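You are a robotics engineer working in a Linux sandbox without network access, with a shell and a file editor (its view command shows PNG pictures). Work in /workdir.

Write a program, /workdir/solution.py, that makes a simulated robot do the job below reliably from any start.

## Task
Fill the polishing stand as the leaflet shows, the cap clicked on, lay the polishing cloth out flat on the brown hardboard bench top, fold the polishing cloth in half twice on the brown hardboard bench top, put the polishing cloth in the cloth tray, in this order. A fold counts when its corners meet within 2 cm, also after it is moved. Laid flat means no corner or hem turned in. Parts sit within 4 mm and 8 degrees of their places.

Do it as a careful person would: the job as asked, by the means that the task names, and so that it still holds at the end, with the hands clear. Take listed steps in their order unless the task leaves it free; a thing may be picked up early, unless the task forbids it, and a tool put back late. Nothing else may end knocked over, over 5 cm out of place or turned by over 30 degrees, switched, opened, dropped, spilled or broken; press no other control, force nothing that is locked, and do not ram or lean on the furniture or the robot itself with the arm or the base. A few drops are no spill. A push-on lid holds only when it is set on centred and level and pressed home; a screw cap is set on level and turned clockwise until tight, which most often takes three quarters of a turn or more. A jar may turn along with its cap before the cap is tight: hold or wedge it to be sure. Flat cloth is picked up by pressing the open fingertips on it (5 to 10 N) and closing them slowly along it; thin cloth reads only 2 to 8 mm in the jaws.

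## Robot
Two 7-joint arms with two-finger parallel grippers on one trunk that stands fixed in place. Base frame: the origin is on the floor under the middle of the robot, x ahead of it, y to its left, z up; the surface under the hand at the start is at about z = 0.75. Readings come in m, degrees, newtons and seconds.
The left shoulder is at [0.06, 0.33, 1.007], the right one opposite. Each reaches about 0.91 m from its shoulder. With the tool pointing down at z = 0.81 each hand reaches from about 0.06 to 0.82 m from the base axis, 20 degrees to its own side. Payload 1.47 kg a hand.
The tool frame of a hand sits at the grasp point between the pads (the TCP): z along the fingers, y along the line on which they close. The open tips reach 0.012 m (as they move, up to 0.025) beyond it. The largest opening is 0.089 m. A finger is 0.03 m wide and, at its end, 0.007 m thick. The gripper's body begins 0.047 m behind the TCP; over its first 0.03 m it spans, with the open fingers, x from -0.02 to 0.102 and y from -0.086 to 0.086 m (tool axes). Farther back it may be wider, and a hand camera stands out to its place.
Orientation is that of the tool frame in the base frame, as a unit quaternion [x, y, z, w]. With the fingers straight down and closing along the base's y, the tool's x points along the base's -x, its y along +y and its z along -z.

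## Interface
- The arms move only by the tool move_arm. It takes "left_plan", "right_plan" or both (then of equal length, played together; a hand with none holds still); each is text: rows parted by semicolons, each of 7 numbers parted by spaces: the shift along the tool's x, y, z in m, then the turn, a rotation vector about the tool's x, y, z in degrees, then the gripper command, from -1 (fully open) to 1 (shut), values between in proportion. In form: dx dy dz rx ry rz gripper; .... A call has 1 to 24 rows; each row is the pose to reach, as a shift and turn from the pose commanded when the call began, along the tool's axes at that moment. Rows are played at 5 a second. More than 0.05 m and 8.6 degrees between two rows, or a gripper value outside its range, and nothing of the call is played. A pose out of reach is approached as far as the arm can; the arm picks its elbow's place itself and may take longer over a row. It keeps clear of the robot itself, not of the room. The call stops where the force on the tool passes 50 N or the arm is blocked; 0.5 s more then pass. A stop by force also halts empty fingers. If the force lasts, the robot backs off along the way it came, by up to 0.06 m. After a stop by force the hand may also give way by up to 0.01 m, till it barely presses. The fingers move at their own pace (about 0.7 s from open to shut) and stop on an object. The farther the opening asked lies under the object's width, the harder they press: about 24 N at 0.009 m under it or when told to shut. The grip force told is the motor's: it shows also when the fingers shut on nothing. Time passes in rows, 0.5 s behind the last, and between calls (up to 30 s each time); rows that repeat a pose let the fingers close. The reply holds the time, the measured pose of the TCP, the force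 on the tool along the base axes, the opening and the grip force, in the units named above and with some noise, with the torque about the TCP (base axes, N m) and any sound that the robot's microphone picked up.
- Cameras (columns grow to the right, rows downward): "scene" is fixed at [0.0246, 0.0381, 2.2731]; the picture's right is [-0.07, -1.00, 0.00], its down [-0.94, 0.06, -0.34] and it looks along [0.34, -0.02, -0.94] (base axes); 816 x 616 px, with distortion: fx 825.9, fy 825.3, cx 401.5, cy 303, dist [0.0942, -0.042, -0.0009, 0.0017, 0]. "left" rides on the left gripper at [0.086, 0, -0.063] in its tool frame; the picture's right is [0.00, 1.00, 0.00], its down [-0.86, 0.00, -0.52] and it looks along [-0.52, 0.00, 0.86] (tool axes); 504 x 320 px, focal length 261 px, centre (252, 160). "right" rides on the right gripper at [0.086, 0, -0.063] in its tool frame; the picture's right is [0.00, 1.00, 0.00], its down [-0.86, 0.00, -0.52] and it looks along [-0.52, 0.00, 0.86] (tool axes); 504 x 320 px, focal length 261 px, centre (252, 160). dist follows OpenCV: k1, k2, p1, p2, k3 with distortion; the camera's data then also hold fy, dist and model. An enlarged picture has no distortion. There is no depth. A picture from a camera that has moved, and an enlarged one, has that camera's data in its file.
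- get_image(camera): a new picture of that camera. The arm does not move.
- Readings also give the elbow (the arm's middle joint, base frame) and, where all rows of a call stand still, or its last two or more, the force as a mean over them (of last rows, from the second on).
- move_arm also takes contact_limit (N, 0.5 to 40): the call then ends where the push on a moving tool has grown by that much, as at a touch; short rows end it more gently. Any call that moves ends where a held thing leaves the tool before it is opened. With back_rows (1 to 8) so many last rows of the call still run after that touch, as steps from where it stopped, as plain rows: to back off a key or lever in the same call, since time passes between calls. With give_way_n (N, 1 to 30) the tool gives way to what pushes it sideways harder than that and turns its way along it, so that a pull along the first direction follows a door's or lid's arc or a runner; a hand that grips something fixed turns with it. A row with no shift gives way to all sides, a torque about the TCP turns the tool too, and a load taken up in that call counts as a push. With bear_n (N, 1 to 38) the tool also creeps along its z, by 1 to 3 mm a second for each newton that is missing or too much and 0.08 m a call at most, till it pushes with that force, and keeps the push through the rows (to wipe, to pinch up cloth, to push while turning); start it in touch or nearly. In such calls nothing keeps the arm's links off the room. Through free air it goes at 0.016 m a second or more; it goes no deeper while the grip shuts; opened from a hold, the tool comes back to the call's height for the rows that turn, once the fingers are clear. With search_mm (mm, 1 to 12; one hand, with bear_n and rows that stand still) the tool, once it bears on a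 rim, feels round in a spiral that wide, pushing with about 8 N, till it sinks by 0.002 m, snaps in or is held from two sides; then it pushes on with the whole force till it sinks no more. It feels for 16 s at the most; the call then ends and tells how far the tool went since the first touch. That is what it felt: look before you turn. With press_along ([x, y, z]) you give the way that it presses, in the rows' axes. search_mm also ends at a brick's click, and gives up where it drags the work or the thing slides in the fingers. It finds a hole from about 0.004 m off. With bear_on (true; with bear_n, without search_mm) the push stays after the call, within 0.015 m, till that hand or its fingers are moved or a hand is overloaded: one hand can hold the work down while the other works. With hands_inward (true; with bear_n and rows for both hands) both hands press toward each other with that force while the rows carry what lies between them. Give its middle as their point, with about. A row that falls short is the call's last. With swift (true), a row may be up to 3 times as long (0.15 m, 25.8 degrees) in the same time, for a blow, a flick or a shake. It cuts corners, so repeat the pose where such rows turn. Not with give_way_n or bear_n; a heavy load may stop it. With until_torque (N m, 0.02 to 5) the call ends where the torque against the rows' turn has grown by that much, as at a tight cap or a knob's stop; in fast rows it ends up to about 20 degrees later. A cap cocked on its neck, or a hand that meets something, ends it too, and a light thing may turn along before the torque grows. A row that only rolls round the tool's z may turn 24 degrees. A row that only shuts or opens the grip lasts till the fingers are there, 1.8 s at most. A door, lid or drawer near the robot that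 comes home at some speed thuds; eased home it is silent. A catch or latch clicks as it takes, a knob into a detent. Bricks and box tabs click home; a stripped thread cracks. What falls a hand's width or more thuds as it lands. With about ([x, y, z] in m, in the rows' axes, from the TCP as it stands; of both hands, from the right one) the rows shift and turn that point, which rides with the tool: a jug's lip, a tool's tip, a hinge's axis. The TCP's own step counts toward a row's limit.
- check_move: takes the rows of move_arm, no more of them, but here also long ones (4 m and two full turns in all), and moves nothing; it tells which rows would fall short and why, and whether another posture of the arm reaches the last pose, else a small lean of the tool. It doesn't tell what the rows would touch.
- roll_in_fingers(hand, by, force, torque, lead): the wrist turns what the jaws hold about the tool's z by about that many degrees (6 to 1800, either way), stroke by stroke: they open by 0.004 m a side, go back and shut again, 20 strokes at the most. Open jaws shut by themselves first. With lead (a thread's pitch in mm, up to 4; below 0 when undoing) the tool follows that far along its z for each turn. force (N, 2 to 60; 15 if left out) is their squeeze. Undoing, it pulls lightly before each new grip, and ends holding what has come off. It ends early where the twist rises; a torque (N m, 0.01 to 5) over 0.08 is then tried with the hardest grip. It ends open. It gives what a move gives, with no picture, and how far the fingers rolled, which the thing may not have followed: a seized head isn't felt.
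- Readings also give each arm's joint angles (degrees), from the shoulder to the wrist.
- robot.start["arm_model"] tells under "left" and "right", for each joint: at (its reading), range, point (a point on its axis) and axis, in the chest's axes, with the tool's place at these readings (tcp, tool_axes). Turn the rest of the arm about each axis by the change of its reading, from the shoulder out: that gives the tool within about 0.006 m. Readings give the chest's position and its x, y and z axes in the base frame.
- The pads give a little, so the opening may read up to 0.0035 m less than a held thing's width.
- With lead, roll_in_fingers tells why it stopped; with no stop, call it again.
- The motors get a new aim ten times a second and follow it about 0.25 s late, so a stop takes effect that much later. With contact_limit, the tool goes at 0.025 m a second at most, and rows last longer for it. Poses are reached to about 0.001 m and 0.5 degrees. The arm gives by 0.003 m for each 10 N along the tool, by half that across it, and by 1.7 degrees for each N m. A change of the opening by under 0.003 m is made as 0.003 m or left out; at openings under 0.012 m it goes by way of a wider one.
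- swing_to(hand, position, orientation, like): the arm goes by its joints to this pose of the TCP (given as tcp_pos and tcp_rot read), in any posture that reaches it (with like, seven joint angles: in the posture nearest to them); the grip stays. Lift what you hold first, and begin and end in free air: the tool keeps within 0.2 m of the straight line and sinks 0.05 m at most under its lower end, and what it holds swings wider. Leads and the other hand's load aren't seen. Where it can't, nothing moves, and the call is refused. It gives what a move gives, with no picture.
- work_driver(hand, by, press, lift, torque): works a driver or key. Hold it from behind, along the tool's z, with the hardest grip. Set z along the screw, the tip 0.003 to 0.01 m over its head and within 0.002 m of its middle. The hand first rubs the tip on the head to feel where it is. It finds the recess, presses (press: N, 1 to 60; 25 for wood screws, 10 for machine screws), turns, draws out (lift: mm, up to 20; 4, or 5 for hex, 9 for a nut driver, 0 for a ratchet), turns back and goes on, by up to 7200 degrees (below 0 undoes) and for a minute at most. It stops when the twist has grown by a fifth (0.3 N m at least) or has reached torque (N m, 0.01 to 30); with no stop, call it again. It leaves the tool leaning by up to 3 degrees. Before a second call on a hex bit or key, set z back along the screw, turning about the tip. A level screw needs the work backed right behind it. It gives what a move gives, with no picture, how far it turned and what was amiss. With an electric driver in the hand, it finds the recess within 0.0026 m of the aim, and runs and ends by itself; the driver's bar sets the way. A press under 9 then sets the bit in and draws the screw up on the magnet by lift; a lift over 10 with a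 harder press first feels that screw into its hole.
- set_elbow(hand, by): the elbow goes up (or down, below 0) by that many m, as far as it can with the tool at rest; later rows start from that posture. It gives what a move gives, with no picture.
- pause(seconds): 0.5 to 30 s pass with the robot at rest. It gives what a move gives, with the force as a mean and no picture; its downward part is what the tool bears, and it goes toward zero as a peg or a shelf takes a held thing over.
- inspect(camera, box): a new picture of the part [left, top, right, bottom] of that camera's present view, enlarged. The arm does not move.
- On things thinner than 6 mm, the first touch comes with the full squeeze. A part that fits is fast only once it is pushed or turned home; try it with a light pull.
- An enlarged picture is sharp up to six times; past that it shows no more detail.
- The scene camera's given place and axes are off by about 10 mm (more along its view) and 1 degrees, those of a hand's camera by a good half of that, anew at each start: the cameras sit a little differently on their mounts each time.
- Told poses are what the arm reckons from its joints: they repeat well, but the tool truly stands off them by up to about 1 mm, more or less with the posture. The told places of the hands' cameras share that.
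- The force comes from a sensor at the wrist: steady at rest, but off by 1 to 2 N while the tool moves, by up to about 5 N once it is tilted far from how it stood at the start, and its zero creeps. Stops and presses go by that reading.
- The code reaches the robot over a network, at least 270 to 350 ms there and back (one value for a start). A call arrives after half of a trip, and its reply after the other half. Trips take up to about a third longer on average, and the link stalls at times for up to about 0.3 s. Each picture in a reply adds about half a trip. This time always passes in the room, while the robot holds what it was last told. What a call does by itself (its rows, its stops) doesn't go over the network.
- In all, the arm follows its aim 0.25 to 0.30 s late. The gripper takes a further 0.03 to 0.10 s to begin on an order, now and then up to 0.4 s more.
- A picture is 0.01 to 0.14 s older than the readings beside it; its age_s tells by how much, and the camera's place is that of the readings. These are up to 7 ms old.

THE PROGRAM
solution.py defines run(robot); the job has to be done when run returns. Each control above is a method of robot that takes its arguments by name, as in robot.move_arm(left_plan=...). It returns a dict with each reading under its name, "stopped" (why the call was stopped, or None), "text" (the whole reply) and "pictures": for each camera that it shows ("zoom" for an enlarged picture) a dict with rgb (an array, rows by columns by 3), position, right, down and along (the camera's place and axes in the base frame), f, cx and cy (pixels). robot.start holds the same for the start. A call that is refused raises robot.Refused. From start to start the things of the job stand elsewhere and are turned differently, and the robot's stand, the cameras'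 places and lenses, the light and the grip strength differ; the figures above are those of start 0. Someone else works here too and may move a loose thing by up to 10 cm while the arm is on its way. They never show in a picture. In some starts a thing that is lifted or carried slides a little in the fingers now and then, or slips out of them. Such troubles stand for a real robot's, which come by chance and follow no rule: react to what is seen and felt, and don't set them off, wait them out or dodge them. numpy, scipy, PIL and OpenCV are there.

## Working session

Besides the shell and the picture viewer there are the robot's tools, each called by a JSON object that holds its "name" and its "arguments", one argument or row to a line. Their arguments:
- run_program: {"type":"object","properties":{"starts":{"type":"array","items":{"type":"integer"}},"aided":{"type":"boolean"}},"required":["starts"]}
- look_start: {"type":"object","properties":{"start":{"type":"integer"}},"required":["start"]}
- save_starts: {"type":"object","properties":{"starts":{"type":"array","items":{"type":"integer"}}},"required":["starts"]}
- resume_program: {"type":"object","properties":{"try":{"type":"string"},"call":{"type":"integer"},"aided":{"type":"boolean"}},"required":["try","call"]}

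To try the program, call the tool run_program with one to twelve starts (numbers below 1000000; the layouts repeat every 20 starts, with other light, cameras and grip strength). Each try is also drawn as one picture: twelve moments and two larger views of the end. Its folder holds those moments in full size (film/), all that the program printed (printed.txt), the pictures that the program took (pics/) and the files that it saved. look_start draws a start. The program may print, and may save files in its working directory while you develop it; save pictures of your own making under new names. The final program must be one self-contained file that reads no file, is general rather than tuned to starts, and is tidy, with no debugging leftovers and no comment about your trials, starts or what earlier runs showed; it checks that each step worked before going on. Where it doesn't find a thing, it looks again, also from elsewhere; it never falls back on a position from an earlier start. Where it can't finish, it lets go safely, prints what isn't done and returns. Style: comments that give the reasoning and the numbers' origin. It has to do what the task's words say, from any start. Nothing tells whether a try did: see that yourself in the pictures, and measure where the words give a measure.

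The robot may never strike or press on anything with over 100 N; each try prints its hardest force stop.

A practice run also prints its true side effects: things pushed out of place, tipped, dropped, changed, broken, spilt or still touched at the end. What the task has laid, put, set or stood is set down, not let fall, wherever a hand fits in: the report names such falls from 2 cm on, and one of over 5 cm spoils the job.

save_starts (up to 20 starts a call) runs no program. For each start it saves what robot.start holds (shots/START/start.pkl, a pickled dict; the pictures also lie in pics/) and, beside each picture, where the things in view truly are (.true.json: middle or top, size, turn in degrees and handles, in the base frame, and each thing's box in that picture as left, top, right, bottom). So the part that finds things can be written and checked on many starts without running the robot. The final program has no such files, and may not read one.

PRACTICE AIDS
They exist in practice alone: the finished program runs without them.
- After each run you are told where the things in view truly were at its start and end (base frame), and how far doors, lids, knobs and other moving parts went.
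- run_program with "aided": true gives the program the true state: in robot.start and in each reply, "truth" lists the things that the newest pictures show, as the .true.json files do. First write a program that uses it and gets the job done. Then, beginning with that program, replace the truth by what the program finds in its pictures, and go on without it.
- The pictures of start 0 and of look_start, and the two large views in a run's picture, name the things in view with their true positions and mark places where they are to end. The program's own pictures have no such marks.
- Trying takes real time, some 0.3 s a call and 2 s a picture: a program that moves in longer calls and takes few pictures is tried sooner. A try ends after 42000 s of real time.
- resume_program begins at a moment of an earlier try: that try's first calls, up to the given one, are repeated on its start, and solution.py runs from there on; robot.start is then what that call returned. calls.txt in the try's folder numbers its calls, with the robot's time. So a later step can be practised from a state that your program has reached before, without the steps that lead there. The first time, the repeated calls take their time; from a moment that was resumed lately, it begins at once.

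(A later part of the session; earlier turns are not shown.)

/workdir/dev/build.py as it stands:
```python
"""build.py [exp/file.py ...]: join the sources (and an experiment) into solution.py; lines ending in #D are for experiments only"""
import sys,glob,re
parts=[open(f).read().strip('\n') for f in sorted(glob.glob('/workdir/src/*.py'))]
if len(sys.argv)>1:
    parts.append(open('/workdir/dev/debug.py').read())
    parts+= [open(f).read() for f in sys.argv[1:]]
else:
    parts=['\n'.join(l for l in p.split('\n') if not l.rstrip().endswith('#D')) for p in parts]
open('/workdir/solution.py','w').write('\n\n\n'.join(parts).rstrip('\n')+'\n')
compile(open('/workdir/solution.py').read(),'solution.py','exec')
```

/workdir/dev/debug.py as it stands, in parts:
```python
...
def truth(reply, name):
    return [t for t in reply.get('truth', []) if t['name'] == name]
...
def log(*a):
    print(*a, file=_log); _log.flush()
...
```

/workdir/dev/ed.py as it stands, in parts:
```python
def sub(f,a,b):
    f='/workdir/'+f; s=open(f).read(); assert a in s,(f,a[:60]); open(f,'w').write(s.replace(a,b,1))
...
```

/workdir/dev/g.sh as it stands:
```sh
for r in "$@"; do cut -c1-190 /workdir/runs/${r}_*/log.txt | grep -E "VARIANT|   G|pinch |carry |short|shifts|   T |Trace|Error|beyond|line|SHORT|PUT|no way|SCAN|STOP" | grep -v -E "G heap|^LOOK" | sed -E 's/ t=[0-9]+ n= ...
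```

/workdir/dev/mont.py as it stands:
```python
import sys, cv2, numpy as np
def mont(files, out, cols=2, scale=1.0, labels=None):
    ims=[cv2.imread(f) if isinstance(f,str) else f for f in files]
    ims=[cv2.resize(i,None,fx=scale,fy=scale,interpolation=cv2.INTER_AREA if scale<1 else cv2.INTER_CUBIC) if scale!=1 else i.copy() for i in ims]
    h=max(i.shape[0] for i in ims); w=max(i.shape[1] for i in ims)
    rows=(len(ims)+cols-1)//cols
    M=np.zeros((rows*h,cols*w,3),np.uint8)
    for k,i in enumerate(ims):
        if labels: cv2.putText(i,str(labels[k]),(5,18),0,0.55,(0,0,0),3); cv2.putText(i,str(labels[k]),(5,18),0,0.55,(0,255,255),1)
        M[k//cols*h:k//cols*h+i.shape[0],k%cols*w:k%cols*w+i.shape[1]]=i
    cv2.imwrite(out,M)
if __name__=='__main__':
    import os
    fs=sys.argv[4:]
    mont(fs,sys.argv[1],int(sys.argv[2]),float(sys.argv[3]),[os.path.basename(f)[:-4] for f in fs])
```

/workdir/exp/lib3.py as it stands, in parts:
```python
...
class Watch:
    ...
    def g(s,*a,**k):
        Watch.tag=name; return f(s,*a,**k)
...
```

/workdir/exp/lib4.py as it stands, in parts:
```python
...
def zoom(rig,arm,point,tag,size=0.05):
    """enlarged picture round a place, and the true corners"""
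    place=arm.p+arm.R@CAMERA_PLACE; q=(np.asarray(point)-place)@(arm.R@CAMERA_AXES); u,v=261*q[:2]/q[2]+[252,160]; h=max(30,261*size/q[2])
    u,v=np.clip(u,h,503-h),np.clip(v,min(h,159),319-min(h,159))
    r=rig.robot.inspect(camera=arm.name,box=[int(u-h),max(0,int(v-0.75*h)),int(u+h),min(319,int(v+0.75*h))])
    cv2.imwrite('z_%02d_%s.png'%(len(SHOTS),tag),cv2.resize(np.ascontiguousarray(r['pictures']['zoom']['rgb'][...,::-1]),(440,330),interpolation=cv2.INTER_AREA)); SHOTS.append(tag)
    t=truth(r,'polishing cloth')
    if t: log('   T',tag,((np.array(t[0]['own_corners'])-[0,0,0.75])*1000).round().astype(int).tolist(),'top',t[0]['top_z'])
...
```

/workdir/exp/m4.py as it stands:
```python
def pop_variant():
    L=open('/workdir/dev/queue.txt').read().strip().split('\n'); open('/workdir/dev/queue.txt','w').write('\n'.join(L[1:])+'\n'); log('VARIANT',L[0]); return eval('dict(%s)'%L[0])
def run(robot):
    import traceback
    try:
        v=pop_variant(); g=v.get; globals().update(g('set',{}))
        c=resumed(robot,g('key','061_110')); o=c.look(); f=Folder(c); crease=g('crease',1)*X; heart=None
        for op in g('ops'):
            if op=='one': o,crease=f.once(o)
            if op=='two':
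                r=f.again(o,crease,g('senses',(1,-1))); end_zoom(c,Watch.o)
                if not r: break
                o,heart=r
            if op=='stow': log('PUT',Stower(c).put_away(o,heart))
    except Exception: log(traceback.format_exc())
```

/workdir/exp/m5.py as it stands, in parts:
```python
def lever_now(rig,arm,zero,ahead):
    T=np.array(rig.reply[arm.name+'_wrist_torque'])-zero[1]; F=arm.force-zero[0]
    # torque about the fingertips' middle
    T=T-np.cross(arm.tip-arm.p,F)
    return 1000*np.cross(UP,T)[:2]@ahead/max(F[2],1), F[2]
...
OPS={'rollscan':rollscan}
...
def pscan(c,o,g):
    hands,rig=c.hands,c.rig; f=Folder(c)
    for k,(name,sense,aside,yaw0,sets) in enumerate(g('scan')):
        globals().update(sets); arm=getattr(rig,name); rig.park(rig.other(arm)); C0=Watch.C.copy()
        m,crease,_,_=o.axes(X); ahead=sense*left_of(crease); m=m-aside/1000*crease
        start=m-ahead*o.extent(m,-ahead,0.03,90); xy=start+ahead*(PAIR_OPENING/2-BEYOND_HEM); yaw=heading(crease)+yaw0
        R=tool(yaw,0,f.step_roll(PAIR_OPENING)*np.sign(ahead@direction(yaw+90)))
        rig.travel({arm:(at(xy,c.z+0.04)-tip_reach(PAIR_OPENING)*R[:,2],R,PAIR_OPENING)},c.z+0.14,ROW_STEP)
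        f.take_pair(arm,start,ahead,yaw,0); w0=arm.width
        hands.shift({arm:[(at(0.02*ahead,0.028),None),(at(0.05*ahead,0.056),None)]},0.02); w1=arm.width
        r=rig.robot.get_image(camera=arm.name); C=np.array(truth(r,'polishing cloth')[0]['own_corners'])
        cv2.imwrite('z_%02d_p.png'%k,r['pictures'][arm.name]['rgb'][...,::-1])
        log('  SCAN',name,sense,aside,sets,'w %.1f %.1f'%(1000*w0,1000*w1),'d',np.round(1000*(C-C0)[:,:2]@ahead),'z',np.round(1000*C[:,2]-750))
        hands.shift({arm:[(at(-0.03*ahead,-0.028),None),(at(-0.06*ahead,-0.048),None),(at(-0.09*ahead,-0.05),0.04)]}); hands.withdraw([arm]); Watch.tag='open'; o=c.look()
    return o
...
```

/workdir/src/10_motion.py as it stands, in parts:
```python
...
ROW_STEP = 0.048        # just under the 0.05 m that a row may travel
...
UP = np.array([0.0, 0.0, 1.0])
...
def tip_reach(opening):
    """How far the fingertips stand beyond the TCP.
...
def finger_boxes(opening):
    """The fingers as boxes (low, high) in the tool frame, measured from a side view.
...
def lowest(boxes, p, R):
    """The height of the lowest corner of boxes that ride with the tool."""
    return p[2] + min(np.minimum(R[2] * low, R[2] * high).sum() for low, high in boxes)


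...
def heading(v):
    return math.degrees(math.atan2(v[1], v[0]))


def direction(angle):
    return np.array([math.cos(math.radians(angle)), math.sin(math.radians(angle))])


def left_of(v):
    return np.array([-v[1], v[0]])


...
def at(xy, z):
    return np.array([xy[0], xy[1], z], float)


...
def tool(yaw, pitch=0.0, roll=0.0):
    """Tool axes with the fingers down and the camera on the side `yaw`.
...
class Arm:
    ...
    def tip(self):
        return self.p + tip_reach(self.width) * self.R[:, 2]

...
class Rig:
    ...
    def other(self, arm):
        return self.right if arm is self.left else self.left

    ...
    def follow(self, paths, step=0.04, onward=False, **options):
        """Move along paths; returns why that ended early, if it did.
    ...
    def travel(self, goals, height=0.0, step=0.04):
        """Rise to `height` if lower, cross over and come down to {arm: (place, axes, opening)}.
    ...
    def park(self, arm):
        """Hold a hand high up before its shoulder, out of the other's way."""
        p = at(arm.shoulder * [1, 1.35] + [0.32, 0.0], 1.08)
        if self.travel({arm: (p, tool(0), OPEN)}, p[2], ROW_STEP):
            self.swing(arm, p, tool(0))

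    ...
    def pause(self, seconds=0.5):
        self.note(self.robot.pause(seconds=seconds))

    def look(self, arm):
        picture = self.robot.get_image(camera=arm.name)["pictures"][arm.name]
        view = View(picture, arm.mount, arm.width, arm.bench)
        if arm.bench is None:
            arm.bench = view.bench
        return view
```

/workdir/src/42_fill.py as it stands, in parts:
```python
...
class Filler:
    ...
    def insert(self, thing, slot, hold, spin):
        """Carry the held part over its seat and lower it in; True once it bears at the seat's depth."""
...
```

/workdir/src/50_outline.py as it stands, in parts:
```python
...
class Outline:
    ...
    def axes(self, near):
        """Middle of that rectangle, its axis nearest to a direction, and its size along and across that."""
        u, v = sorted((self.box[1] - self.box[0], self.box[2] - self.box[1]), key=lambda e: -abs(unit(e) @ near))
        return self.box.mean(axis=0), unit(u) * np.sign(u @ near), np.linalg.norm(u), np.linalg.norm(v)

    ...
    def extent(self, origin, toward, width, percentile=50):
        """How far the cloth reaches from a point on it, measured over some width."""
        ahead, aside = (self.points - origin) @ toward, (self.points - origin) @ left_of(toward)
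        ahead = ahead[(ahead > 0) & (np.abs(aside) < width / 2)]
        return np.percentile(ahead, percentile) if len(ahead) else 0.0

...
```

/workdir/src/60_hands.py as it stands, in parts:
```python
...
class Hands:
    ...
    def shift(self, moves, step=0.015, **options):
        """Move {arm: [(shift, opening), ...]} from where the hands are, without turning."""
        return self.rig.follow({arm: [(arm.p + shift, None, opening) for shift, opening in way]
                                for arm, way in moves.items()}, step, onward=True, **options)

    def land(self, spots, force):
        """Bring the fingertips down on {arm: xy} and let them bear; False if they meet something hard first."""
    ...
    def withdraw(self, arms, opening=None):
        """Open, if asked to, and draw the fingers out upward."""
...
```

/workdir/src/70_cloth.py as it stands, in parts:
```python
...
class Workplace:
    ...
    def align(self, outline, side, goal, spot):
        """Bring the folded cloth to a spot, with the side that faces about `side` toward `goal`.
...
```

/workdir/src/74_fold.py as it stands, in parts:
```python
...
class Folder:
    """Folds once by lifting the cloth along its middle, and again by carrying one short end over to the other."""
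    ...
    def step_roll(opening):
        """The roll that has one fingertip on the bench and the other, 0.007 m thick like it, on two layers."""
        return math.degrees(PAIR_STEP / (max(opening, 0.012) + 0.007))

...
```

{"name": "resume_program", "arguments": {
  "try": "080_start110",
  "call": 293,
  "aided": true
}}

```text
start 110: the program ran to its end; ended at 697 s after 23 calls; force stops 0; side effects: none; picture: runs/081_start110/film.png
truly, at the start (base frame, m): compound bar middle [0.548, 0.548, 0.78], turned -116.0 degrees; compound bar middle [0.422, 0.277, 0.78], turned -166.0 degrees; compound bar middle [0.479, 0.435, 0.78], turned 55.0 degrees; compound bar middle [0.529, 0.225, 0.78], turned -168.0 degrees; felt wheel middle [0.456, 0.081, 0.76], turned 175.0 degrees; felt wheel middle [0.431, 0.192, 0.76], turned -12.0 degrees; felt wheel middle [0.398, 0.381, 0.76], turned 90.0 degrees; felt wheel middle [0.486, 0.367, 0.76], turned -25.0 degrees; alloy polish middle [0.533, 0.119, 0.795], turned 154.0 degrees; polish cap middle [0.496, 0.584, 0.758], turned -37.0 degrees; polishing cloth middle [0.531, -0.022, 0.768], its own corners [[0.604, 0.062, 0.751], [0.607, -0.072, 0.751], [0.571, -0.126, 0.751], [0.371, -0.007, 0.751]], 36% lying open; brown hardboard bench top top [0.7, 0.01, 0.75], turned -90.0 degrees; polish tray top [0.639, -0.374, 0.754], turned -101.0 degrees; polishing stand middle [0.635, 0.345, 0.769], turned -90.0 degrees; leaflet middle [0.851, 0.321, 0.883], turned -88.0 degrees; cloth tray middle [0.639, -0.374, 0.765], turned -101.0 degrees
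truly, at the end (base frame, m): compound bar middle [0.667, 0.436, 0.788], turned 180.0 degrees; compound bar middle [0.667, 0.393, 0.788], turned -90.0 degrees; compound bar middle [0.667, 0.352, 0.788], turned 90.0 degrees; compound bar middle [0.666, 0.31, 0.788], turned 90.0 degrees; felt wheel middle [0.599, 0.319, 0.768], turned -127.0 degrees; felt wheel middle [0.6, 0.428, 0.768], turned 0.0 degrees; felt wheel middle [0.6, 0.374, 0.768], turned 87.0 degrees; felt wheel middle [0.599, 0.266, 0.768], turned -120.0 degrees; alloy polish middle [0.662, 0.261, 0.803], turned -119.0 degrees; polish cap middle [0.662, 0.261, 0.844], turned -79.0 degrees; polishing cloth middle [0.546, -0.096, 0.756], its own corners [[0.468, -0.176, 0.753], [0.47, -0.168, 0.752], [0.474, -0.177, 0.751], [0.541, -0.047, 0.758]], 28% lying open; brown hardboard bench top top [0.7, 0.01, 0.75], turned -90.0 degrees; polish tray top [0.639, -0.374, 0.754], turned -101.0 degrees; polishing stand middle [0.634, 0.347, 0.769], turned -91.0 degrees; cloth tray middle [0.639, -0.374, 0.765], turned -101.0 degrees
```

{"name": "resume_program", "arguments": {
  "try": "080_start110",
  "call": 293,
  "aided": true
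}}

```text
start 110: the program ran to its end; ended at 691 s after 22 calls; force stops 0; side effects: none; picture: runs/082_start110/film.png
truly, at the start (base frame, m): compound bar middle [0.548, 0.548, 0.78], turned -116.0 degrees; compound bar middle [0.422, 0.277, 0.78], turned -166.0 degrees; compound bar middle [0.479, 0.435, 0.78], turned 55.0 degrees; compound bar middle [0.529, 0.225, 0.78], turned -168.0 degrees; felt wheel middle [0.456, 0.081, 0.76], turned 175.0 degrees; felt wheel middle [0.431, 0.192, 0.76], turned -12.0 degrees; felt wheel middle [0.398, 0.381, 0.76], turned 90.0 degrees; felt wheel middle [0.486, 0.367, 0.76], turned -25.0 degrees; alloy polish middle [0.533, 0.119, 0.795], turned 154.0 degrees; polish cap middle [0.496, 0.584, 0.758], turned -37.0 degrees; polishing cloth middle [0.531, -0.022, 0.768], its own corners [[0.604, 0.062, 0.751], [0.607, -0.072, 0.751], [0.571, -0.126, 0.751], [0.371, -0.007, 0.751]], 36% lying open; brown hardboard bench top top [0.7, 0.01, 0.75], turned -90.0 degrees; polish tray top [0.639, -0.374, 0.754], turned -101.0 degrees; polishing stand middle [0.635, 0.345, 0.769], turned -90.0 degrees; leaflet middle [0.851, 0.321, 0.883], turned -88.0 degrees; cloth tray middle [0.639, -0.374, 0.765], turned -101.0 degrees
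truly, at the end (base frame, m): compound bar middle [0.667, 0.436, 0.788], turned 180.0 degrees; compound bar middle [0.667, 0.393, 0.788], turned -90.0 degrees; compound bar middle [0.667, 0.352, 0.788], turned 90.0 degrees; compound bar middle [0.666, 0.31, 0.788], turned 90.0 degrees; felt wheel middle [0.599, 0.319, 0.768], turned -127.0 degrees; felt wheel middle [0.6, 0.428, 0.768], turned 0.0 degrees; felt wheel middle [0.6, 0.374, 0.768], turned 87.0 degrees; felt wheel middle [0.599, 0.266, 0.768], turned -120.0 degrees; alloy polish middle [0.662, 0.261, 0.803], turned -119.0 degrees; polish cap middle [0.662, 0.261, 0.844], turned -79.0 degrees; polishing cloth middle [0.545, 0.082, 0.754], its own corners [[0.472, 0.156, 0.753], [0.474, 0.159, 0.753], [0.476, 0.155, 0.763], [0.477, 0.151, 0.751]], 27% lying open; brown hardboard bench top top [0.7, 0.01, 0.75], turned -90.0 degrees; polish tray top [0.639, -0.374, 0.754], turned -101.0 degrees; polishing stand middle [0.634, 0.347, 0.769], turned -91.0 degrees; cloth tray middle [0.639, -0.374, 0.765], turned -101.0 degrees
```

{"name": "resume_program", "arguments": {
  "try": "080_start110",
  "call": 293,
  "aided": true
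}}

```text
start 110: the program ran to its end; ended at 696 s after 22 calls; force stops 0; side effects: none; picture: runs/083_start110/film.png
truly, at the start (base frame, m): compound bar middle [0.548, 0.548, 0.78], turned -116.0 degrees; compound bar middle [0.422, 0.277, 0.78], turned -166.0 degrees; compound bar middle [0.479, 0.435, 0.78], turned 55.0 degrees; compound bar middle [0.529, 0.225, 0.78], turned -168.0 degrees; felt wheel middle [0.456, 0.081, 0.76], turned 175.0 degrees; felt wheel middle [0.431, 0.192, 0.76], turned -12.0 degrees; felt wheel middle [0.398, 0.381, 0.76], turned 90.0 degrees; felt wheel middle [0.486, 0.367, 0.76], turned -25.0 degrees; alloy polish middle [0.533, 0.119, 0.795], turned 154.0 degrees; polish cap middle [0.496, 0.584, 0.758], turned -37.0 degrees; polishing cloth middle [0.531, -0.022, 0.768], its own corners [[0.604, 0.062, 0.751], [0.607, -0.072, 0.751], [0.571, -0.126, 0.751], [0.371, -0.007, 0.751]], 36% lying open; brown hardboard bench top top [0.7, 0.01, 0.75], turned -90.0 degrees; polish tray top [0.639, -0.374, 0.754], turned -101.0 degrees; polishing stand middle [0.635, 0.345, 0.769], turned -90.0 degrees; leaflet middle [0.851, 0.321, 0.883], turned -88.0 degrees; cloth tray middle [0.639, -0.374, 0.765], turned -101.0 degrees
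truly, at the end (base frame, m): compound bar middle [0.667, 0.436, 0.788], turned 180.0 degrees; compound bar middle [0.667, 0.393, 0.788], turned -90.0 degrees; compound bar middle [0.667, 0.352, 0.788], turned 90.0 degrees; compound bar middle [0.666, 0.31, 0.788], turned 90.0 degrees; felt wheel middle [0.599, 0.319, 0.768], turned -127.0 degrees; felt wheel middle [0.6, 0.428, 0.768], turned 0.0 degrees; felt wheel middle [0.6, 0.374, 0.768], turned 87.0 degrees; felt wheel middle [0.599, 0.266, 0.768], turned -120.0 degrees; alloy polish middle [0.662, 0.261, 0.803], turned -119.0 degrees; polish cap middle [0.662, 0.261, 0.844], turned -79.0 degrees; polishing cloth middle [0.553, -0.128, 0.755], its own corners [[0.488, -0.219, 0.755], [0.476, -0.209, 0.758], [0.476, -0.216, 0.751], [0.46, -0.038, 0.751]], 33% lying open; brown hardboard bench top top [0.7, 0.01, 0.75], turned -90.0 degrees; polish tray top [0.639, -0.374, 0.754], turned -101.0 degrees; polishing stand middle [0.634, 0.347, 0.769], turned -91.0 degrees; cloth tray middle [0.639, -0.374, 0.765], turned -101.0 degrees
```

{"name": "resume_program", "arguments": {
  "try": "080_start110",
  "call": 293,
  "aided": true
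}}

```text
start 110: the program ran to its end; ended at 699 s after 24 calls; force stops 0; side effects: none; picture: runs/084_start110/film.png
truly, at the start (base frame, m): compound bar middle [0.548, 0.548, 0.78], turned -116.0 degrees; compound bar middle [0.422, 0.277, 0.78], turned -166.0 degrees; compound bar middle [0.479, 0.435, 0.78], turned 55.0 degrees; compound bar middle [0.529, 0.225, 0.78], turned -168.0 degrees; felt wheel middle [0.456, 0.081, 0.76], turned 175.0 degrees; felt wheel middle [0.431, 0.192, 0.76], turned -12.0 degrees; felt wheel middle [0.398, 0.381, 0.76], turned 90.0 degrees; felt wheel middle [0.486, 0.367, 0.76], turned -25.0 degrees; alloy polish middle [0.533, 0.119, 0.795], turned 154.0 degrees; polish cap middle [0.496, 0.584, 0.758], turned -37.0 degrees; polishing cloth middle [0.531, -0.022, 0.768], its own corners [[0.604, 0.062, 0.751], [0.607, -0.072, 0.751], [0.571, -0.126, 0.751], [0.371, -0.007, 0.751]], 36% lying open; brown hardboard bench top top [0.7, 0.01, 0.75], turned -90.0 degrees; polish tray top [0.639, -0.374, 0.754], turned -101.0 degrees; polishing stand middle [0.635, 0.345, 0.769], turned -90.0 degrees; leaflet middle [0.851, 0.321, 0.883], turned -88.0 degrees; cloth tray middle [0.639, -0.374, 0.765], turned -101.0 degrees
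truly, at the end (base frame, m): compound bar middle [0.667, 0.436, 0.788], turned 180.0 degrees; compound bar middle [0.667, 0.393, 0.788], turned -90.0 degrees; compound bar middle [0.667, 0.352, 0.788], turned 90.0 degrees; compound bar middle [0.666, 0.31, 0.788], turned 90.0 degrees; felt wheel middle [0.599, 0.319, 0.768], turned -127.0 degrees; felt wheel middle [0.6, 0.428, 0.768], turned 0.0 degrees; felt wheel middle [0.6, 0.374, 0.768], turned 87.0 degrees; felt wheel middle [0.599, 0.266, 0.768], turned -120.0 degrees; alloy polish middle [0.662, 0.261, 0.803], turned -119.0 degrees; polish cap middle [0.662, 0.261, 0.844], turned -79.0 degrees; polishing cloth middle [0.539, -0.082, 0.756], its own corners [[0.479, -0.166, 0.778], [0.475, -0.172, 0.759], [0.477, -0.18, 0.751], [0.48, 0.03, 0.76]], 31% lying open; brown hardboard bench top top [0.7, 0.01, 0.75], turned -90.0 degrees; polish tray top [0.639, -0.374, 0.754], turned -101.0 degrees; polishing stand middle [0.634, 0.347, 0.769], turned -91.0 degrees; cloth tray middle [0.639, -0.374, 0.765], turned -101.0 degrees
```

```bash
cd /workdir; sh dev/g.sh 081 082 083 084 | grep -v shifts; python3 dev/mont.py /tmp/m.png 3 0.7 runs/081*/z_*.png runs/082*/z_*.png runs/083*/z_*.png runs/084*/z_*.png
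```

```text
VARIANT ops=['two'],senses=(-1,),set=dict(PAIR_OPENING=0.047,PAIR_LESS=0.010)
  carry [0.5481 0.1506] [ 0.5481 -0.1694] left [0.0,0]
   pinch lever -13 trim 0.0 F 12.3
   pinch w 3.2
   T mid w 2.9 tip [-156.   -1.] [[-204,-44,122],[-4,-71,15],[5,-72,1],[-186,13,21]]
   T last w 3.2 tip [-37.   0.] [[-67,-70,15],[-1,-73,15],[8,-74,1],[-122,-9,9]]
   G carry xy [  6.   8.  10. 140. 146. 148.] [[-20,-34,3],[-18,-26,2],[-14,-35,1],[53,95,8]] box [163. 177.]
VARIANT ops=['two'],senses=(1,),set=dict(PAIR_OPENING=0.047,PAIR_LESS=0.010)
  carry [ 0.5477 -0.1704] [0.5488 0.1506] right [-0.1955425134935176,0]
   pinch lever -27 trim 0.0 F 9.5
   pinch lever -17 trim -0.7 F 8.5
   pinch lever 6 trim -1.1 F 8.5
   pinch w 8.3
   T mid w 8.3 tip [-157.    1.] [[-2,77,4],[-157,52,143],[-198,43,108],[-8,72,1]]
   T last w 8.3 tip [-38.  -0.] [[6,78,3],[-34,51,45],[-71,56,8],[0,72,1]]
   G carry xy [4. 4. 4. 4. 7. 9.] [[-3,1,3],[-1,4,3],[1,0,13],[2,-4,1]] box [164. 165.]
VARIANT ops=['two'],senses=(-1,),set=dict(PAIR_OPENING=0.043,PAIR_LESS=0.006)
  carry [0.5481 0.1506] [ 0.5481 -0.1694] left [0.0,0]
   pinch lever -13 trim 0.0 F 12.7
   pinch w 3.8
   T mid w 2.6 tip [-157.   -2.] [[-195,-61,117],[-8,-71,15],[1,-73,1],[-306,-56,13]]
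   T last w 2.6 tip [-37.   0.] [[-69,-49,38],[-6,-72,15],[2,-72,1],[-173,-109,1]]
   G carry xy [  7.  12.  16. 172. 179. 183.] [[13,-48,5],[1,-38,8],[1,-45,1],[-15,132,1]] box [192. 219.]
VARIANT ops=['two'],senses=(-1,),set=dict(PAIR_OPENING=0.068,PAIR_LESS=0.015)
  carry [0.5481 0.1506] [ 0.5481 -0.1694] left [0.0,0]
   pinch lever -21 trim 0.0 F 10.1
   pinch lever -15 trim -0.5 F 10.0
   pinch lever -4 trim -0.9 F 9.1
   pinch w 14.4
   T mid w 14.1 tip [-154.   -2.] [[-188,-55,92],[0,-70,15],[9,-71,1],[-228,-78,4]]
   T last w 14.1 tip [-52.  -1.] [[-93,-61,6],[0,-71,14],[9,-71,1],[-207,-72,5]]
   G carry xy [  7.   8.  14. 196. 202. 210.] [[1,-44,28],[-3,-50,9],[-1,-58,1],[2,152,10]] box [178. 217.]
```

View /tmp/m.png

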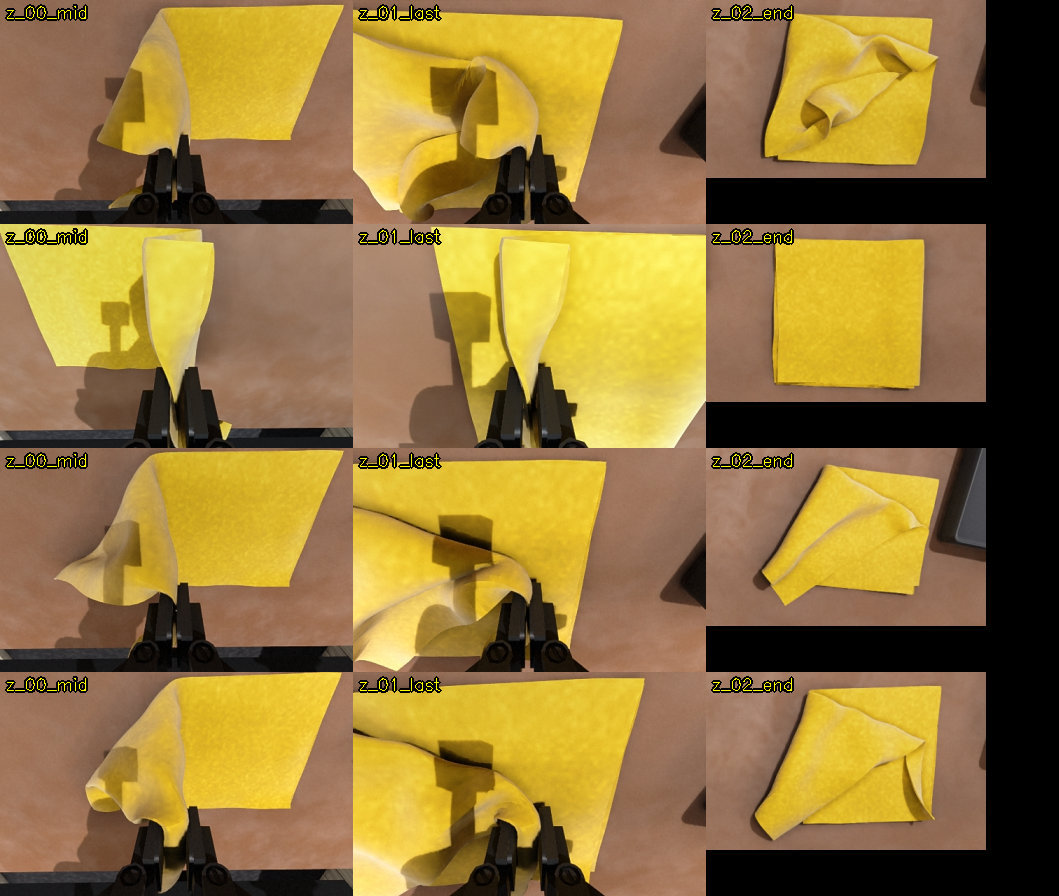

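```bash
cd /workdir && cat >> exp/m5.py <<'EOF'
def film(c,o,g):
    """staged pinch at the hem corner of a strip along x, the camera on the hem side"""
    hands,rig=c.hands,c.rig; f=Folder(c)
    for k,(name,sense,aside,opening,beyond,press,target,stages) in enumerate(g('scan')):
        arm=getattr(rig,name); rig.park(rig.other(arm)); C0=Watch.C.copy(); opening/=1000
        m,ahead,_,_=o.axes(sense*X); hem=left_of(ahead)*sense; m=m+aside/1000*hem
        start=m-ahead*o.extent(m,-ahead,0.03,90); xy=start+ahead*(opening/2-beyond/1000); yaw=heading(hem); s=np.sign(ahead@direction(yaw+90)); trim=0
        R=tool(yaw,0,s*f.step_roll(opening))
        rig.travel({arm:(at(xy,c.z+0.04)-tip_reach(opening)*R[:,2],R,opening)},c.z+0.14,ROW_STEP)
        rig.pause(); zero=[arm.force,arm.torque]; hands.land({arm:xy},press)
        for _ in range(4):
            L,F=lever_now(rig,arm,zero,ahead)
            if abs(L-target)<7: break
            trim+=(L-target)*1.7/55; R=tool(yaw,0,s*(f.step_roll(opening)+trim))
            rig.follow({arm:[(at(xy,arm.tip[2])-tip_reach(opening)*R[:,2],R,None)]+[(None,None,None)]*4},bear_n=press)
        level=lowest(finger_boxes(opening),arm.p,arm.R)
        def pose(w):
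            R=tool(yaw,0,s*(f.step_roll(w)+trim)); p=at(xy+ahead*(opening-w)/2-tip_reach(w)*R[:2,2],0)
            return at(p,level-lowest(finger_boxes(w),p,R)),R,w
        log('  SCAN',name,sense,aside,opening,beyond,press,'trim %.1f'%trim,'corners',np.round(1000*(C0[:,:2]-start)@ahead))
        last=opening
        for j,w in enumerate([opening]+[x/1000 for x in stages]):
            if j:
                n=max(1,int(round((last-w)/0.005))); level=lowest(finger_boxes(last),arm.p,arm.R)
                rig.follow({arm:[pose(x) for x in [*np.linspace(last,w,n+1)[1:],w,w]]},onward=True,bear_n=press); last=w
            L,F=lever_now(rig,arm,zero,ahead); h=arm.tip[2]-c.z
            zoom(rig,arm,at(start+ahead*0.035+hem*0.02,c.z+0.008),'s%d_%d'%(k,1000*w),0.042); C=np.array(truth(rig.robot.last,'polishing cloth')[0]['own_corners'])
            log('    SCAN w %.1f L %.0f F %.1f h %.1f'%(1000*arm.width,L,F,1000*h),'tip %.1f'%(1000*(arm.tip[:2]-start)@ahead),'d',np.round(1000*(C-C0)[:,:2]@ahead),'z',np.round(1000*C[:,2]-750))
        hands.shift({arm:[(at(0*ahead,0.01),None),(at(-0.04*ahead,0.01),0.04)]}); hands.withdraw([arm]); Watch.tag='open'; o=c.look()
    return o
OPS['film']=film
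EOF
cat > dev/queue.txt <<'EOF'
ops=['film'],scan=[('left',-1,55,50,3,9,0,(42,34,24,12,0)),('left',1,55,50,3,9,0,(42,34,24,12,0))]
EOF
python3 dev/build.py exp/lib3.py exp/lib4.py exp/lib5.py exp/m4.py exp/m5.py; ls runs | tail -13 | head -3
```

```text
072_start110
073_start110
074_start110
```

```bash
cd /workdir && cat >> exp/m5.py <<'EOF'
def turn_op(c,o,g):
    o,_=c.align(o,X,-Y,c.site); log('  SCAN turned at call',293+c.rig.robot.n); return o
OPS['turn']=turn_op
EOF
sed -i "s/ops=\['film'\]/ops=['turn','film']/" dev/queue.txt
python3 dev/build.py exp/lib3.py exp/lib4.py exp/lib5.py exp/m4.py exp/m5.py
```

```text
(no output)
```

{"name": "resume_program", "arguments": {
  "try": "084_start110",
  "call": 293,
  "aided": true
}}

```text
start 110: the program ran to its end; ended at 766 s after 67 calls; force stops 0; side effects: none; picture: runs/085_start110/film.png
truly, at the start (base frame, m): compound bar middle [0.548, 0.548, 0.78], turned -116.0 degrees; compound bar middle [0.422, 0.277, 0.78], turned -166.0 degrees; compound bar middle [0.479, 0.435, 0.78], turned 55.0 degrees; compound bar middle [0.529, 0.225, 0.78], turned -168.0 degrees; felt wheel middle [0.456, 0.081, 0.76], turned 175.0 degrees; felt wheel middle [0.431, 0.192, 0.76], turned -12.0 degrees; felt wheel middle [0.398, 0.381, 0.76], turned 90.0 degrees; felt wheel middle [0.486, 0.367, 0.76], turned -25.0 degrees; alloy polish middle [0.533, 0.119, 0.795], turned 154.0 degrees; polish cap middle [0.496, 0.584, 0.758], turned -37.0 degrees; polishing cloth middle [0.531, -0.022, 0.768], its own corners [[0.604, 0.062, 0.751], [0.607, -0.072, 0.751], [0.571, -0.126, 0.751], [0.371, -0.007, 0.751]], 36% lying open; brown hardboard bench top top [0.7, 0.01, 0.75], turned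 -90.0 degrees; polish tray top [0.639, -0.374, 0.754], turned -101.0 degrees; polishing stand middle [0.635, 0.345, 0.769], turned -90.0 degrees; leaflet middle [0.851, 0.321, 0.883], turned -88.0 degrees; cloth tray middle [0.639, -0.374, 0.765], turned -101.0 degrees
truly, at the end (base frame, m): compound bar middle [0.667, 0.436, 0.788], turned 180.0 degrees; compound bar middle [0.667, 0.393, 0.788], turned -90.0 degrees; compound bar middle [0.667, 0.352, 0.788], turned 90.0 degrees; compound bar middle [0.666, 0.31, 0.788], turned 90.0 degrees; felt wheel middle [0.599, 0.319, 0.768], turned -127.0 degrees; felt wheel middle [0.6, 0.428, 0.768], turned 0.0 degrees; felt wheel middle [0.6, 0.374, 0.768], turned 87.0 degrees; felt wheel middle [0.599, 0.266, 0.768], turned -120.0 degrees; alloy polish middle [0.662, 0.261, 0.803], turned -119.0 degrees; polish cap middle [0.662, 0.261, 0.844], turned -79.0 degrees; polishing cloth middle [0.554, -0.002, 0.753], its own corners [[0.699, 0.074, 0.753], [0.395, 0.061, 0.756], [0.395, 0.062, 0.751], [0.703, 0.069, 0.751]], 50% lying open; brown hardboard bench top top [0.7, 0.01, 0.75], turned -90.0 degrees; polish tray top [0.639, -0.374, 0.754], turned -101.0 degrees; polishing stand middle [0.634, 0.347, 0.769], turned -91.0 degrees; cloth tray middle [0.639, -0.374, 0.765], turned -101.0 degrees
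```

```bash
cd /workdir; sh dev/g.sh 085; python3 dev/mont.py /tmp/m.png 4 1 runs/085*/z_*.png
```

```text
VARIANT ops=['turn','film'],scan=[('left',-1,55,50,3,9,0,(42,34,24,12,0)),('left',1,55,50,3,9,0,(42,34,24,12,0))]
   G swivel xy [  8.   9. 303. 308. 312. 317.] [[155,82,4],[-153,69,14],[-162,68,1],[150,76,1]] box [321. 163.]
  SCAN turned at call 306
  SCAN left -1 55 0.05 3 9 trim 0.4 corners [  2. 310. 319.   7.]
   T s0_50 [[710,71,4],[401,59,14],[392,58,1],[705,66,1]] top 0.764
    SCAN w 50.6 L -3 F 9.7 h -0.7 tip 21.7 d [-1.  0.  0. -1.] z [ 4. 14.  1.  1.]
   T s0_42 [[707,70,8],[401,59,14],[392,58,1],[706,66,1]] top 0.764
    SCAN w 42.2 L -5 F 8.7 h -0.9 tip 24.7 d [ 2.  0.  0. -2.] z [ 8. 14.  1.  1.]
   T s0_34 [[699,70,8],[401,59,14],[392,59,1],[699,66,1]] top 0.767
    SCAN w 33.9 L -6 F 8.4 h -0.8 tip 29.3 d [10.  0. -0.  5.] z [ 8. 14.  1.  1.]
   T s0_24 [[688,73,5],[403,58,15],[394,58,1],[687,64,1]] top 0.772
    SCAN w 23.0 L -8 F 9.1 h -0.5 tip 35.6 d [21. -2. -2. 17.] z [ 5. 15.  1.  1.]
   T s0_12 [[674,73,2],[403,58,15],[394,58,1],[676,61,0]] top 0.773
    SCAN w 11.5 L 4 F 10.1 h -0.5 tip 41.5 d [35. -2. -2. 28.] z [ 2. 15.  1.  0.]
   T s0_0 [[666,72,3],[403,57,15],[394,58,1],[668,61,0]] top 0.777
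    SCAN w 3.5 L -0 F 9.6 h -0.1 tip 46.5 d [43. -2. -2. 36.] z [ 3. 15.  1.  0.]
   SHORT 0.016 ['left hand out of reach,approached as far as the arm can: row 4 (row 4: the arm is stretched; short by 0.012 m and 0.0 degrees)']
   SHORT 0.015 ['left hand out of reach,approached as far as the arm can: row 1 (row 1: the arm is stretched; short by 0.007 m and 0.0 degrees)']
   SHORT 0.014 ['left hand out of reach,approached as far as the arm can: row 1 (row 1: the arm is stretched; short by 0.006 m and 0.0 degrees)']
   SHORT 0.013 ['left hand out of reach,approached as far as the arm can: row 1 (row 1: the arm is stretched; short by 0.013 m and 0.0 degrees)']
   SHORT 0.066 ['left hand out of reach,approached as far as the arm can: row 2 (row 2: joint 3 at its end (1 is at the shoulder); short by 0.014 m and 0.0 degrees)']
   G open xy [  6.   9. 295. 299. 304. 308.] [[147,81,4],[-148,65,15],[-157,66,1],[151,77,1]] box [319. 162.]
  SCAN left 1 55 0.05 3 9 trim -0.5 corners [305.   9.   1. 309.]
   T s1_50 [[698,73,4],[404,58,13],[395,57,1],[702,69,1]] top 0.771
    SCAN w 49.9 L 4 F 9.4 h 0.2 tip 23.1 d [0. 1. 1. 0.] z [ 4. 13.  1.  1.]
   T s1_42 [[698,73,4],[404,58,17],[399,57,1],[702,69,1]] top 0.771
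    SCAN w 42.2 L 20 F 8.8 h 0.3 tip 25.5 d [0. 1. 5. 0.] z [ 4. 17.  1.  1.]
   T s1_34 [[698,73,4],[410,56,23],[407,58,1],[702,69,1]] top 0.773
    SCAN w 33.6 L 19 F 9.1 h 0.4 tip 29.6 d [ 0.  7. 13.  0.] z [ 4. 23.  1.  1.]
   T s1_24 [[698,73,4],[419,56,25],[418,58,1],[702,69,1]] top 0.775
    SCAN w 23.0 L 12 F 9.4 h 0.2 tip 35.1 d [ 0. 16. 24.  0.] z [ 4. 25.  1.  1.]
   T s1_12 [[698,73,4],[424,56,24],[425,59,1],[702,69,1]] top 0.774
    SCAN w 14.7 L 2 F 7.4 h 0.6 tip 39.1 d [ 0. 21. 31.  0.] z [ 4. 24.  1.  1.]
   T s1_0 [[698,73,4],[432,57,25],[434,61,1],[702,69,1]] top 0.775
    SCAN w 12.8 L 13 F 7.8 h 0.6 tip 46.5 d [ 0. 29. 40.  0.] z [ 4. 25.  1.  1.]
   G open xy [  1.   6. 304. 304. 308. 308.] [[149,80,3],[-155,67,6],[-155,68,1],[153,75,1]] box [321. 161.]
```

View /tmp/m.png

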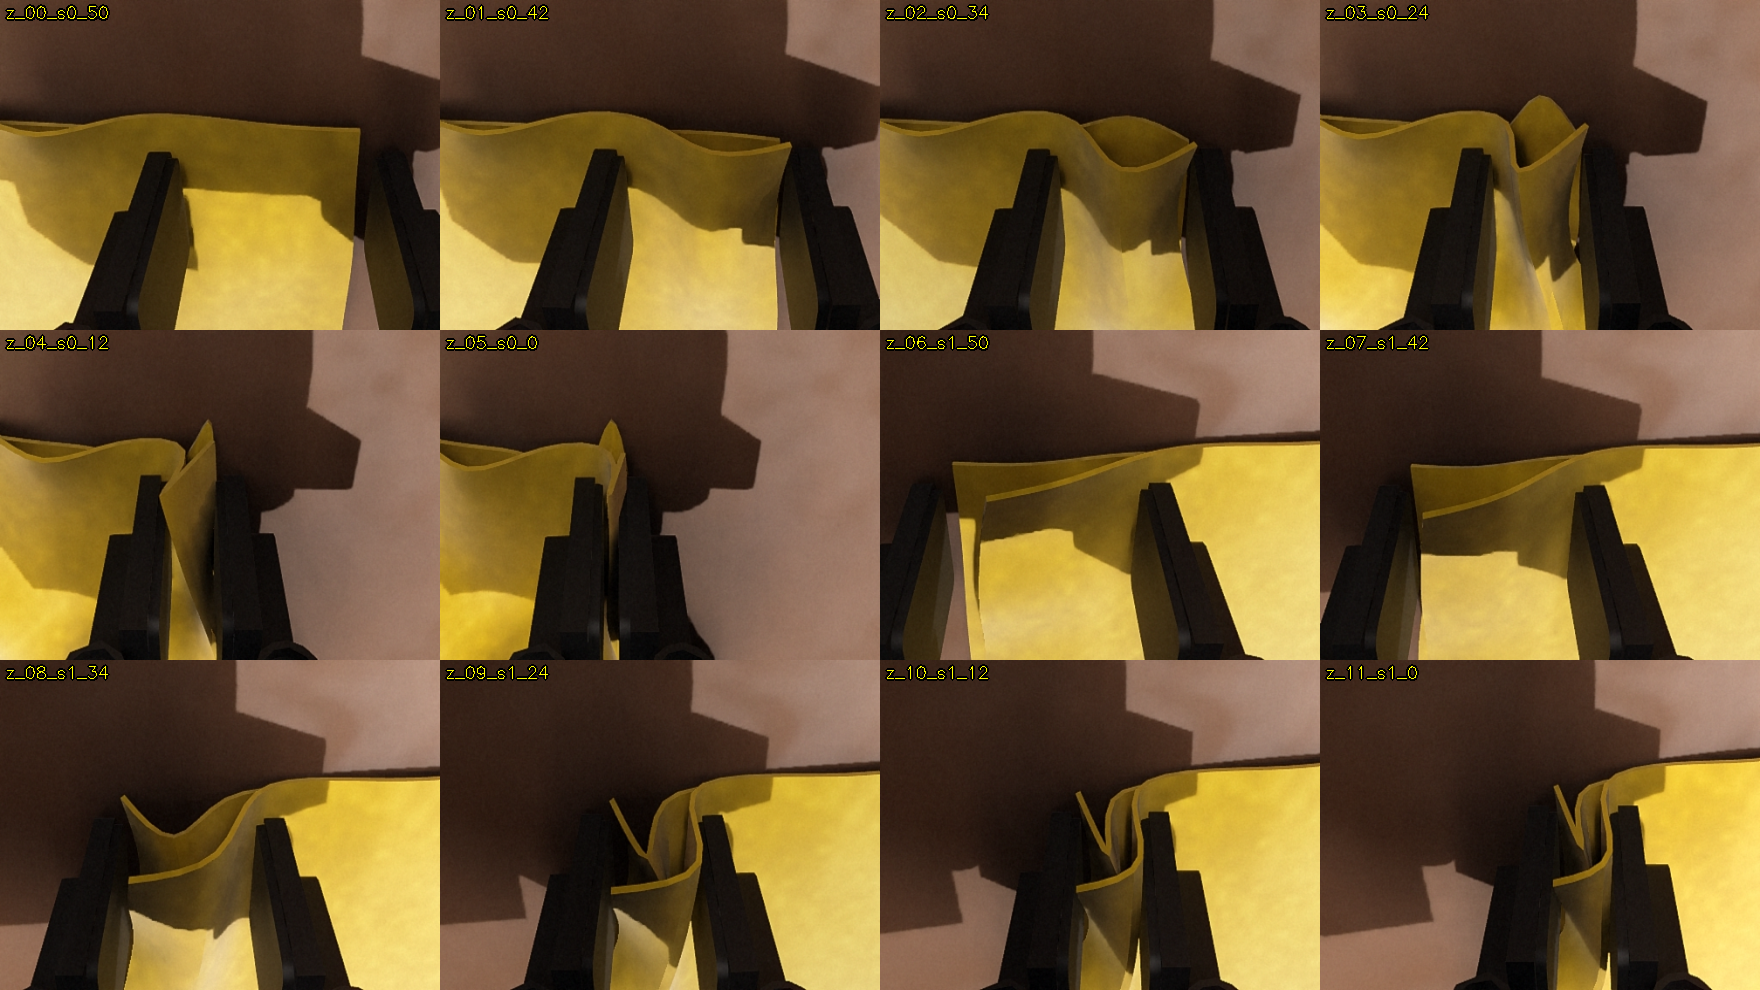

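```bash
cd /workdir && python3 - <<'EOF'
import sys; sys.path.insert(0,'dev')
from ed import sub, between
sub('exp/m5.py',"n=max(1,int(round((last-w)/0.005)))","n=max(1,int(round(abs(last-w)/0.005)))")
sub('exp/m5.py',"        hands.shift({arm:[(at(0*ahead,0.01),None),(at(-0.04*ahead,0.01),0.04)]}); hands.withdraw([arm]); Watch.tag='open'; o=c.look()\n    return o\nOPS['film']",
"""        hands.shift({arm:[(at(0.02*ahead,0.028),None),(at(0.05*ahead,0.056),None)]},0.02)
        zoom(rig,arm,arm.tip-0.02*UP,'up',0.07); C=np.array(truth(rig.robot.last,'polishing cloth')[0]['own_corners'])
        log('    SCAN up w %.1f'%(1000*arm.width),'d',np.round(1000*(C-C0)[:,:2]@ahead),'z',np.round(1000*C[:,2]-750))
    return o
OPS['film']""")
EOF
sed -i 's/|   T |/|   T [lm]|/' dev/g.sh
cat > dev/queue.txt <<'EOF'
ops=['film'],scan=[('left',-1,55,50,3,9,0,(20,50,34,8,50,34,0))]
ops=['film'],scan=[('left',-1,0,50,3,9,0,(34,20,0,50,34,20,0))]
EOF
python3 dev/build.py exp/lib3.py exp/lib4.py exp/lib5.py exp/m4.py exp/m5.py
```

```text
(no output)
```

{"name": "resume_program", "arguments": {
  "try": "085_start110",
  "call": 306,
  "aided": true
}}

```text
start 110: the program ran to its end; ended at 721 s after 27 calls; force stops 0; side effects: polish cloth is still touched; picture: runs/086_start110/film.png
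truly, at the start (base frame, m): compound bar middle [0.548, 0.548, 0.78], turned -116.0 degrees; compound bar middle [0.422, 0.277, 0.78], turned -166.0 degrees; compound bar middle [0.479, 0.435, 0.78], turned 55.0 degrees; compound bar middle [0.529, 0.225, 0.78], turned -168.0 degrees; felt wheel middle [0.456, 0.081, 0.76], turned 175.0 degrees; felt wheel middle [0.431, 0.192, 0.76], turned -12.0 degrees; felt wheel middle [0.398, 0.381, 0.76], turned 90.0 degrees; felt wheel middle [0.486, 0.367, 0.76], turned -25.0 degrees; alloy polish middle [0.533, 0.119, 0.795], turned 154.0 degrees; polish cap middle [0.496, 0.584, 0.758], turned -37.0 degrees; polishing cloth middle [0.531, -0.022, 0.768], its own corners [[0.604, 0.062, 0.751], [0.607, -0.072, 0.751], [0.571, -0.126, 0.751], [0.371, -0.007, 0.751]], 36% lying open; brown hardboard bench top top [0.7, 0.01, 0.75], turned -90.0 degrees; polish tray top [0.639, -0.374, 0.754], turned -101.0 degrees; polishing stand middle [0.635, 0.345, 0.769], turned -90.0 degrees; leaflet middle [0.851, 0.321, 0.883], turned -88.0 degrees; cloth tray middle [0.639, -0.374, 0.765], turned -101.0 degrees
truly, at the end (base frame, m): compound bar middle [0.667, 0.436, 0.788], turned 180.0 degrees; compound bar middle [0.667, 0.393, 0.788], turned -90.0 degrees; compound bar middle [0.667, 0.352, 0.788], turned 90.0 degrees; compound bar middle [0.666, 0.31, 0.788], turned 90.0 degrees; felt wheel middle [0.599, 0.319, 0.768], turned -127.0 degrees; felt wheel middle [0.6, 0.428, 0.768], turned 0.0 degrees; felt wheel middle [0.6, 0.374, 0.768], turned 87.0 degrees; felt wheel middle [0.599, 0.266, 0.768], turned -120.0 degrees; alloy polish middle [0.662, 0.261, 0.803], turned -119.0 degrees; polish cap middle [0.662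, 0.261, 0.844], turned -79.0 degrees; polishing cloth middle [0.539, -0.001, 0.766], its own corners [[0.614, 0.068, 0.802], [0.4, 0.054, 0.766], [0.391, 0.056, 0.751], [0.635, 0.064, 0.792]], 41% lying open; brown hardboard bench top top [0.7, 0.01, 0.75], turned -90.0 degrees; polish tray top [0.639, -0.374, 0.754], turned -101.0 degrees; polishing stand middle [0.634, 0.347, 0.769], turned -91.0 degrees; leaflet middle [0.851, 0.321, 0.883], turned -88.0 degrees; cloth tray middle [0.639, -0.374, 0.765], turned -101.0 degrees
```

{"name": "resume_program", "arguments": {
  "try": "085_start110",
  "call": 306,
  "aided": true
}}

```text
start 110: the program ran to its end; ended at 717 s after 27 calls; force stops 0; side effects: polish cloth is still touched; picture: runs/087_start110/film.png
truly, at the start (base frame, m): compound bar middle [0.548, 0.548, 0.78], turned -116.0 degrees; compound bar middle [0.422, 0.277, 0.78], turned -166.0 degrees; compound bar middle [0.479, 0.435, 0.78], turned 55.0 degrees; compound bar middle [0.529, 0.225, 0.78], turned -168.0 degrees; felt wheel middle [0.456, 0.081, 0.76], turned 175.0 degrees; felt wheel middle [0.431, 0.192, 0.76], turned -12.0 degrees; felt wheel middle [0.398, 0.381, 0.76], turned 90.0 degrees; felt wheel middle [0.486, 0.367, 0.76], turned -25.0 degrees; alloy polish middle [0.533, 0.119, 0.795], turned 154.0 degrees; polish cap middle [0.496, 0.584, 0.758], turned -37.0 degrees; polishing cloth middle [0.531, -0.022, 0.768], its own corners [[0.604, 0.062, 0.751], [0.607, -0.072, 0.751], [0.571, -0.126, 0.751], [0.371, -0.007, 0.751]], 36% lying open; brown hardboard bench top top [0.7, 0.01, 0.75], turned -90.0 degrees; polish tray top [0.639, -0.374, 0.754], turned -101.0 degrees; polishing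 stand middle [0.635, 0.345, 0.769], turned -90.0 degrees; leaflet middle [0.851, 0.321, 0.883], turned -88.0 degrees; cloth tray middle [0.639, -0.374, 0.765], turned -101.0 degrees
truly, at the end (base frame, m): compound bar middle [0.667, 0.436, 0.788], turned 180.0 degrees; compound bar middle [0.667, 0.393, 0.788], turned -90.0 degrees; compound bar middle [0.667, 0.352, 0.788], turned 90.0 degrees; compound bar middle [0.666, 0.31, 0.788], turned 90.0 degrees; felt wheel middle [0.599, 0.319, 0.768], turned -127.0 degrees; felt wheel middle [0.6, 0.428, 0.768], turned 0.0 degrees; felt wheel middle [0.6, 0.374, 0.768], turned 87.0 degrees; felt wheel middle [0.599, 0.266, 0.768], turned -120.0 degrees; alloy polish middle [0.662, 0.261, 0.803], turned -119.0 degrees; polish cap middle [0.662, 0.261, 0.844], turned -79.0 degrees; polishing cloth middle [0.541, -0.01, 0.766], its own corners [[0.64, 0.053, 0.836], [0.406, 0.058, 0.765], [0.397, 0.059, 0.751], [0.647, 0.028, 0.812]], 39% lying open; brown hardboard bench top top [0.7, 0.01, 0.75], turned -90.0 degrees; polish tray top [0.639, -0.374, 0.754], turned -101.0 degrees; polishing stand middle [0.634, 0.347, 0.769], turned -91.0 degrees; cloth tray middle [0.639, -0.374, 0.765], turned -101.0 degrees; leaflet middle [0.851, 0.321, 0.883], turned -88.0 degrees
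```

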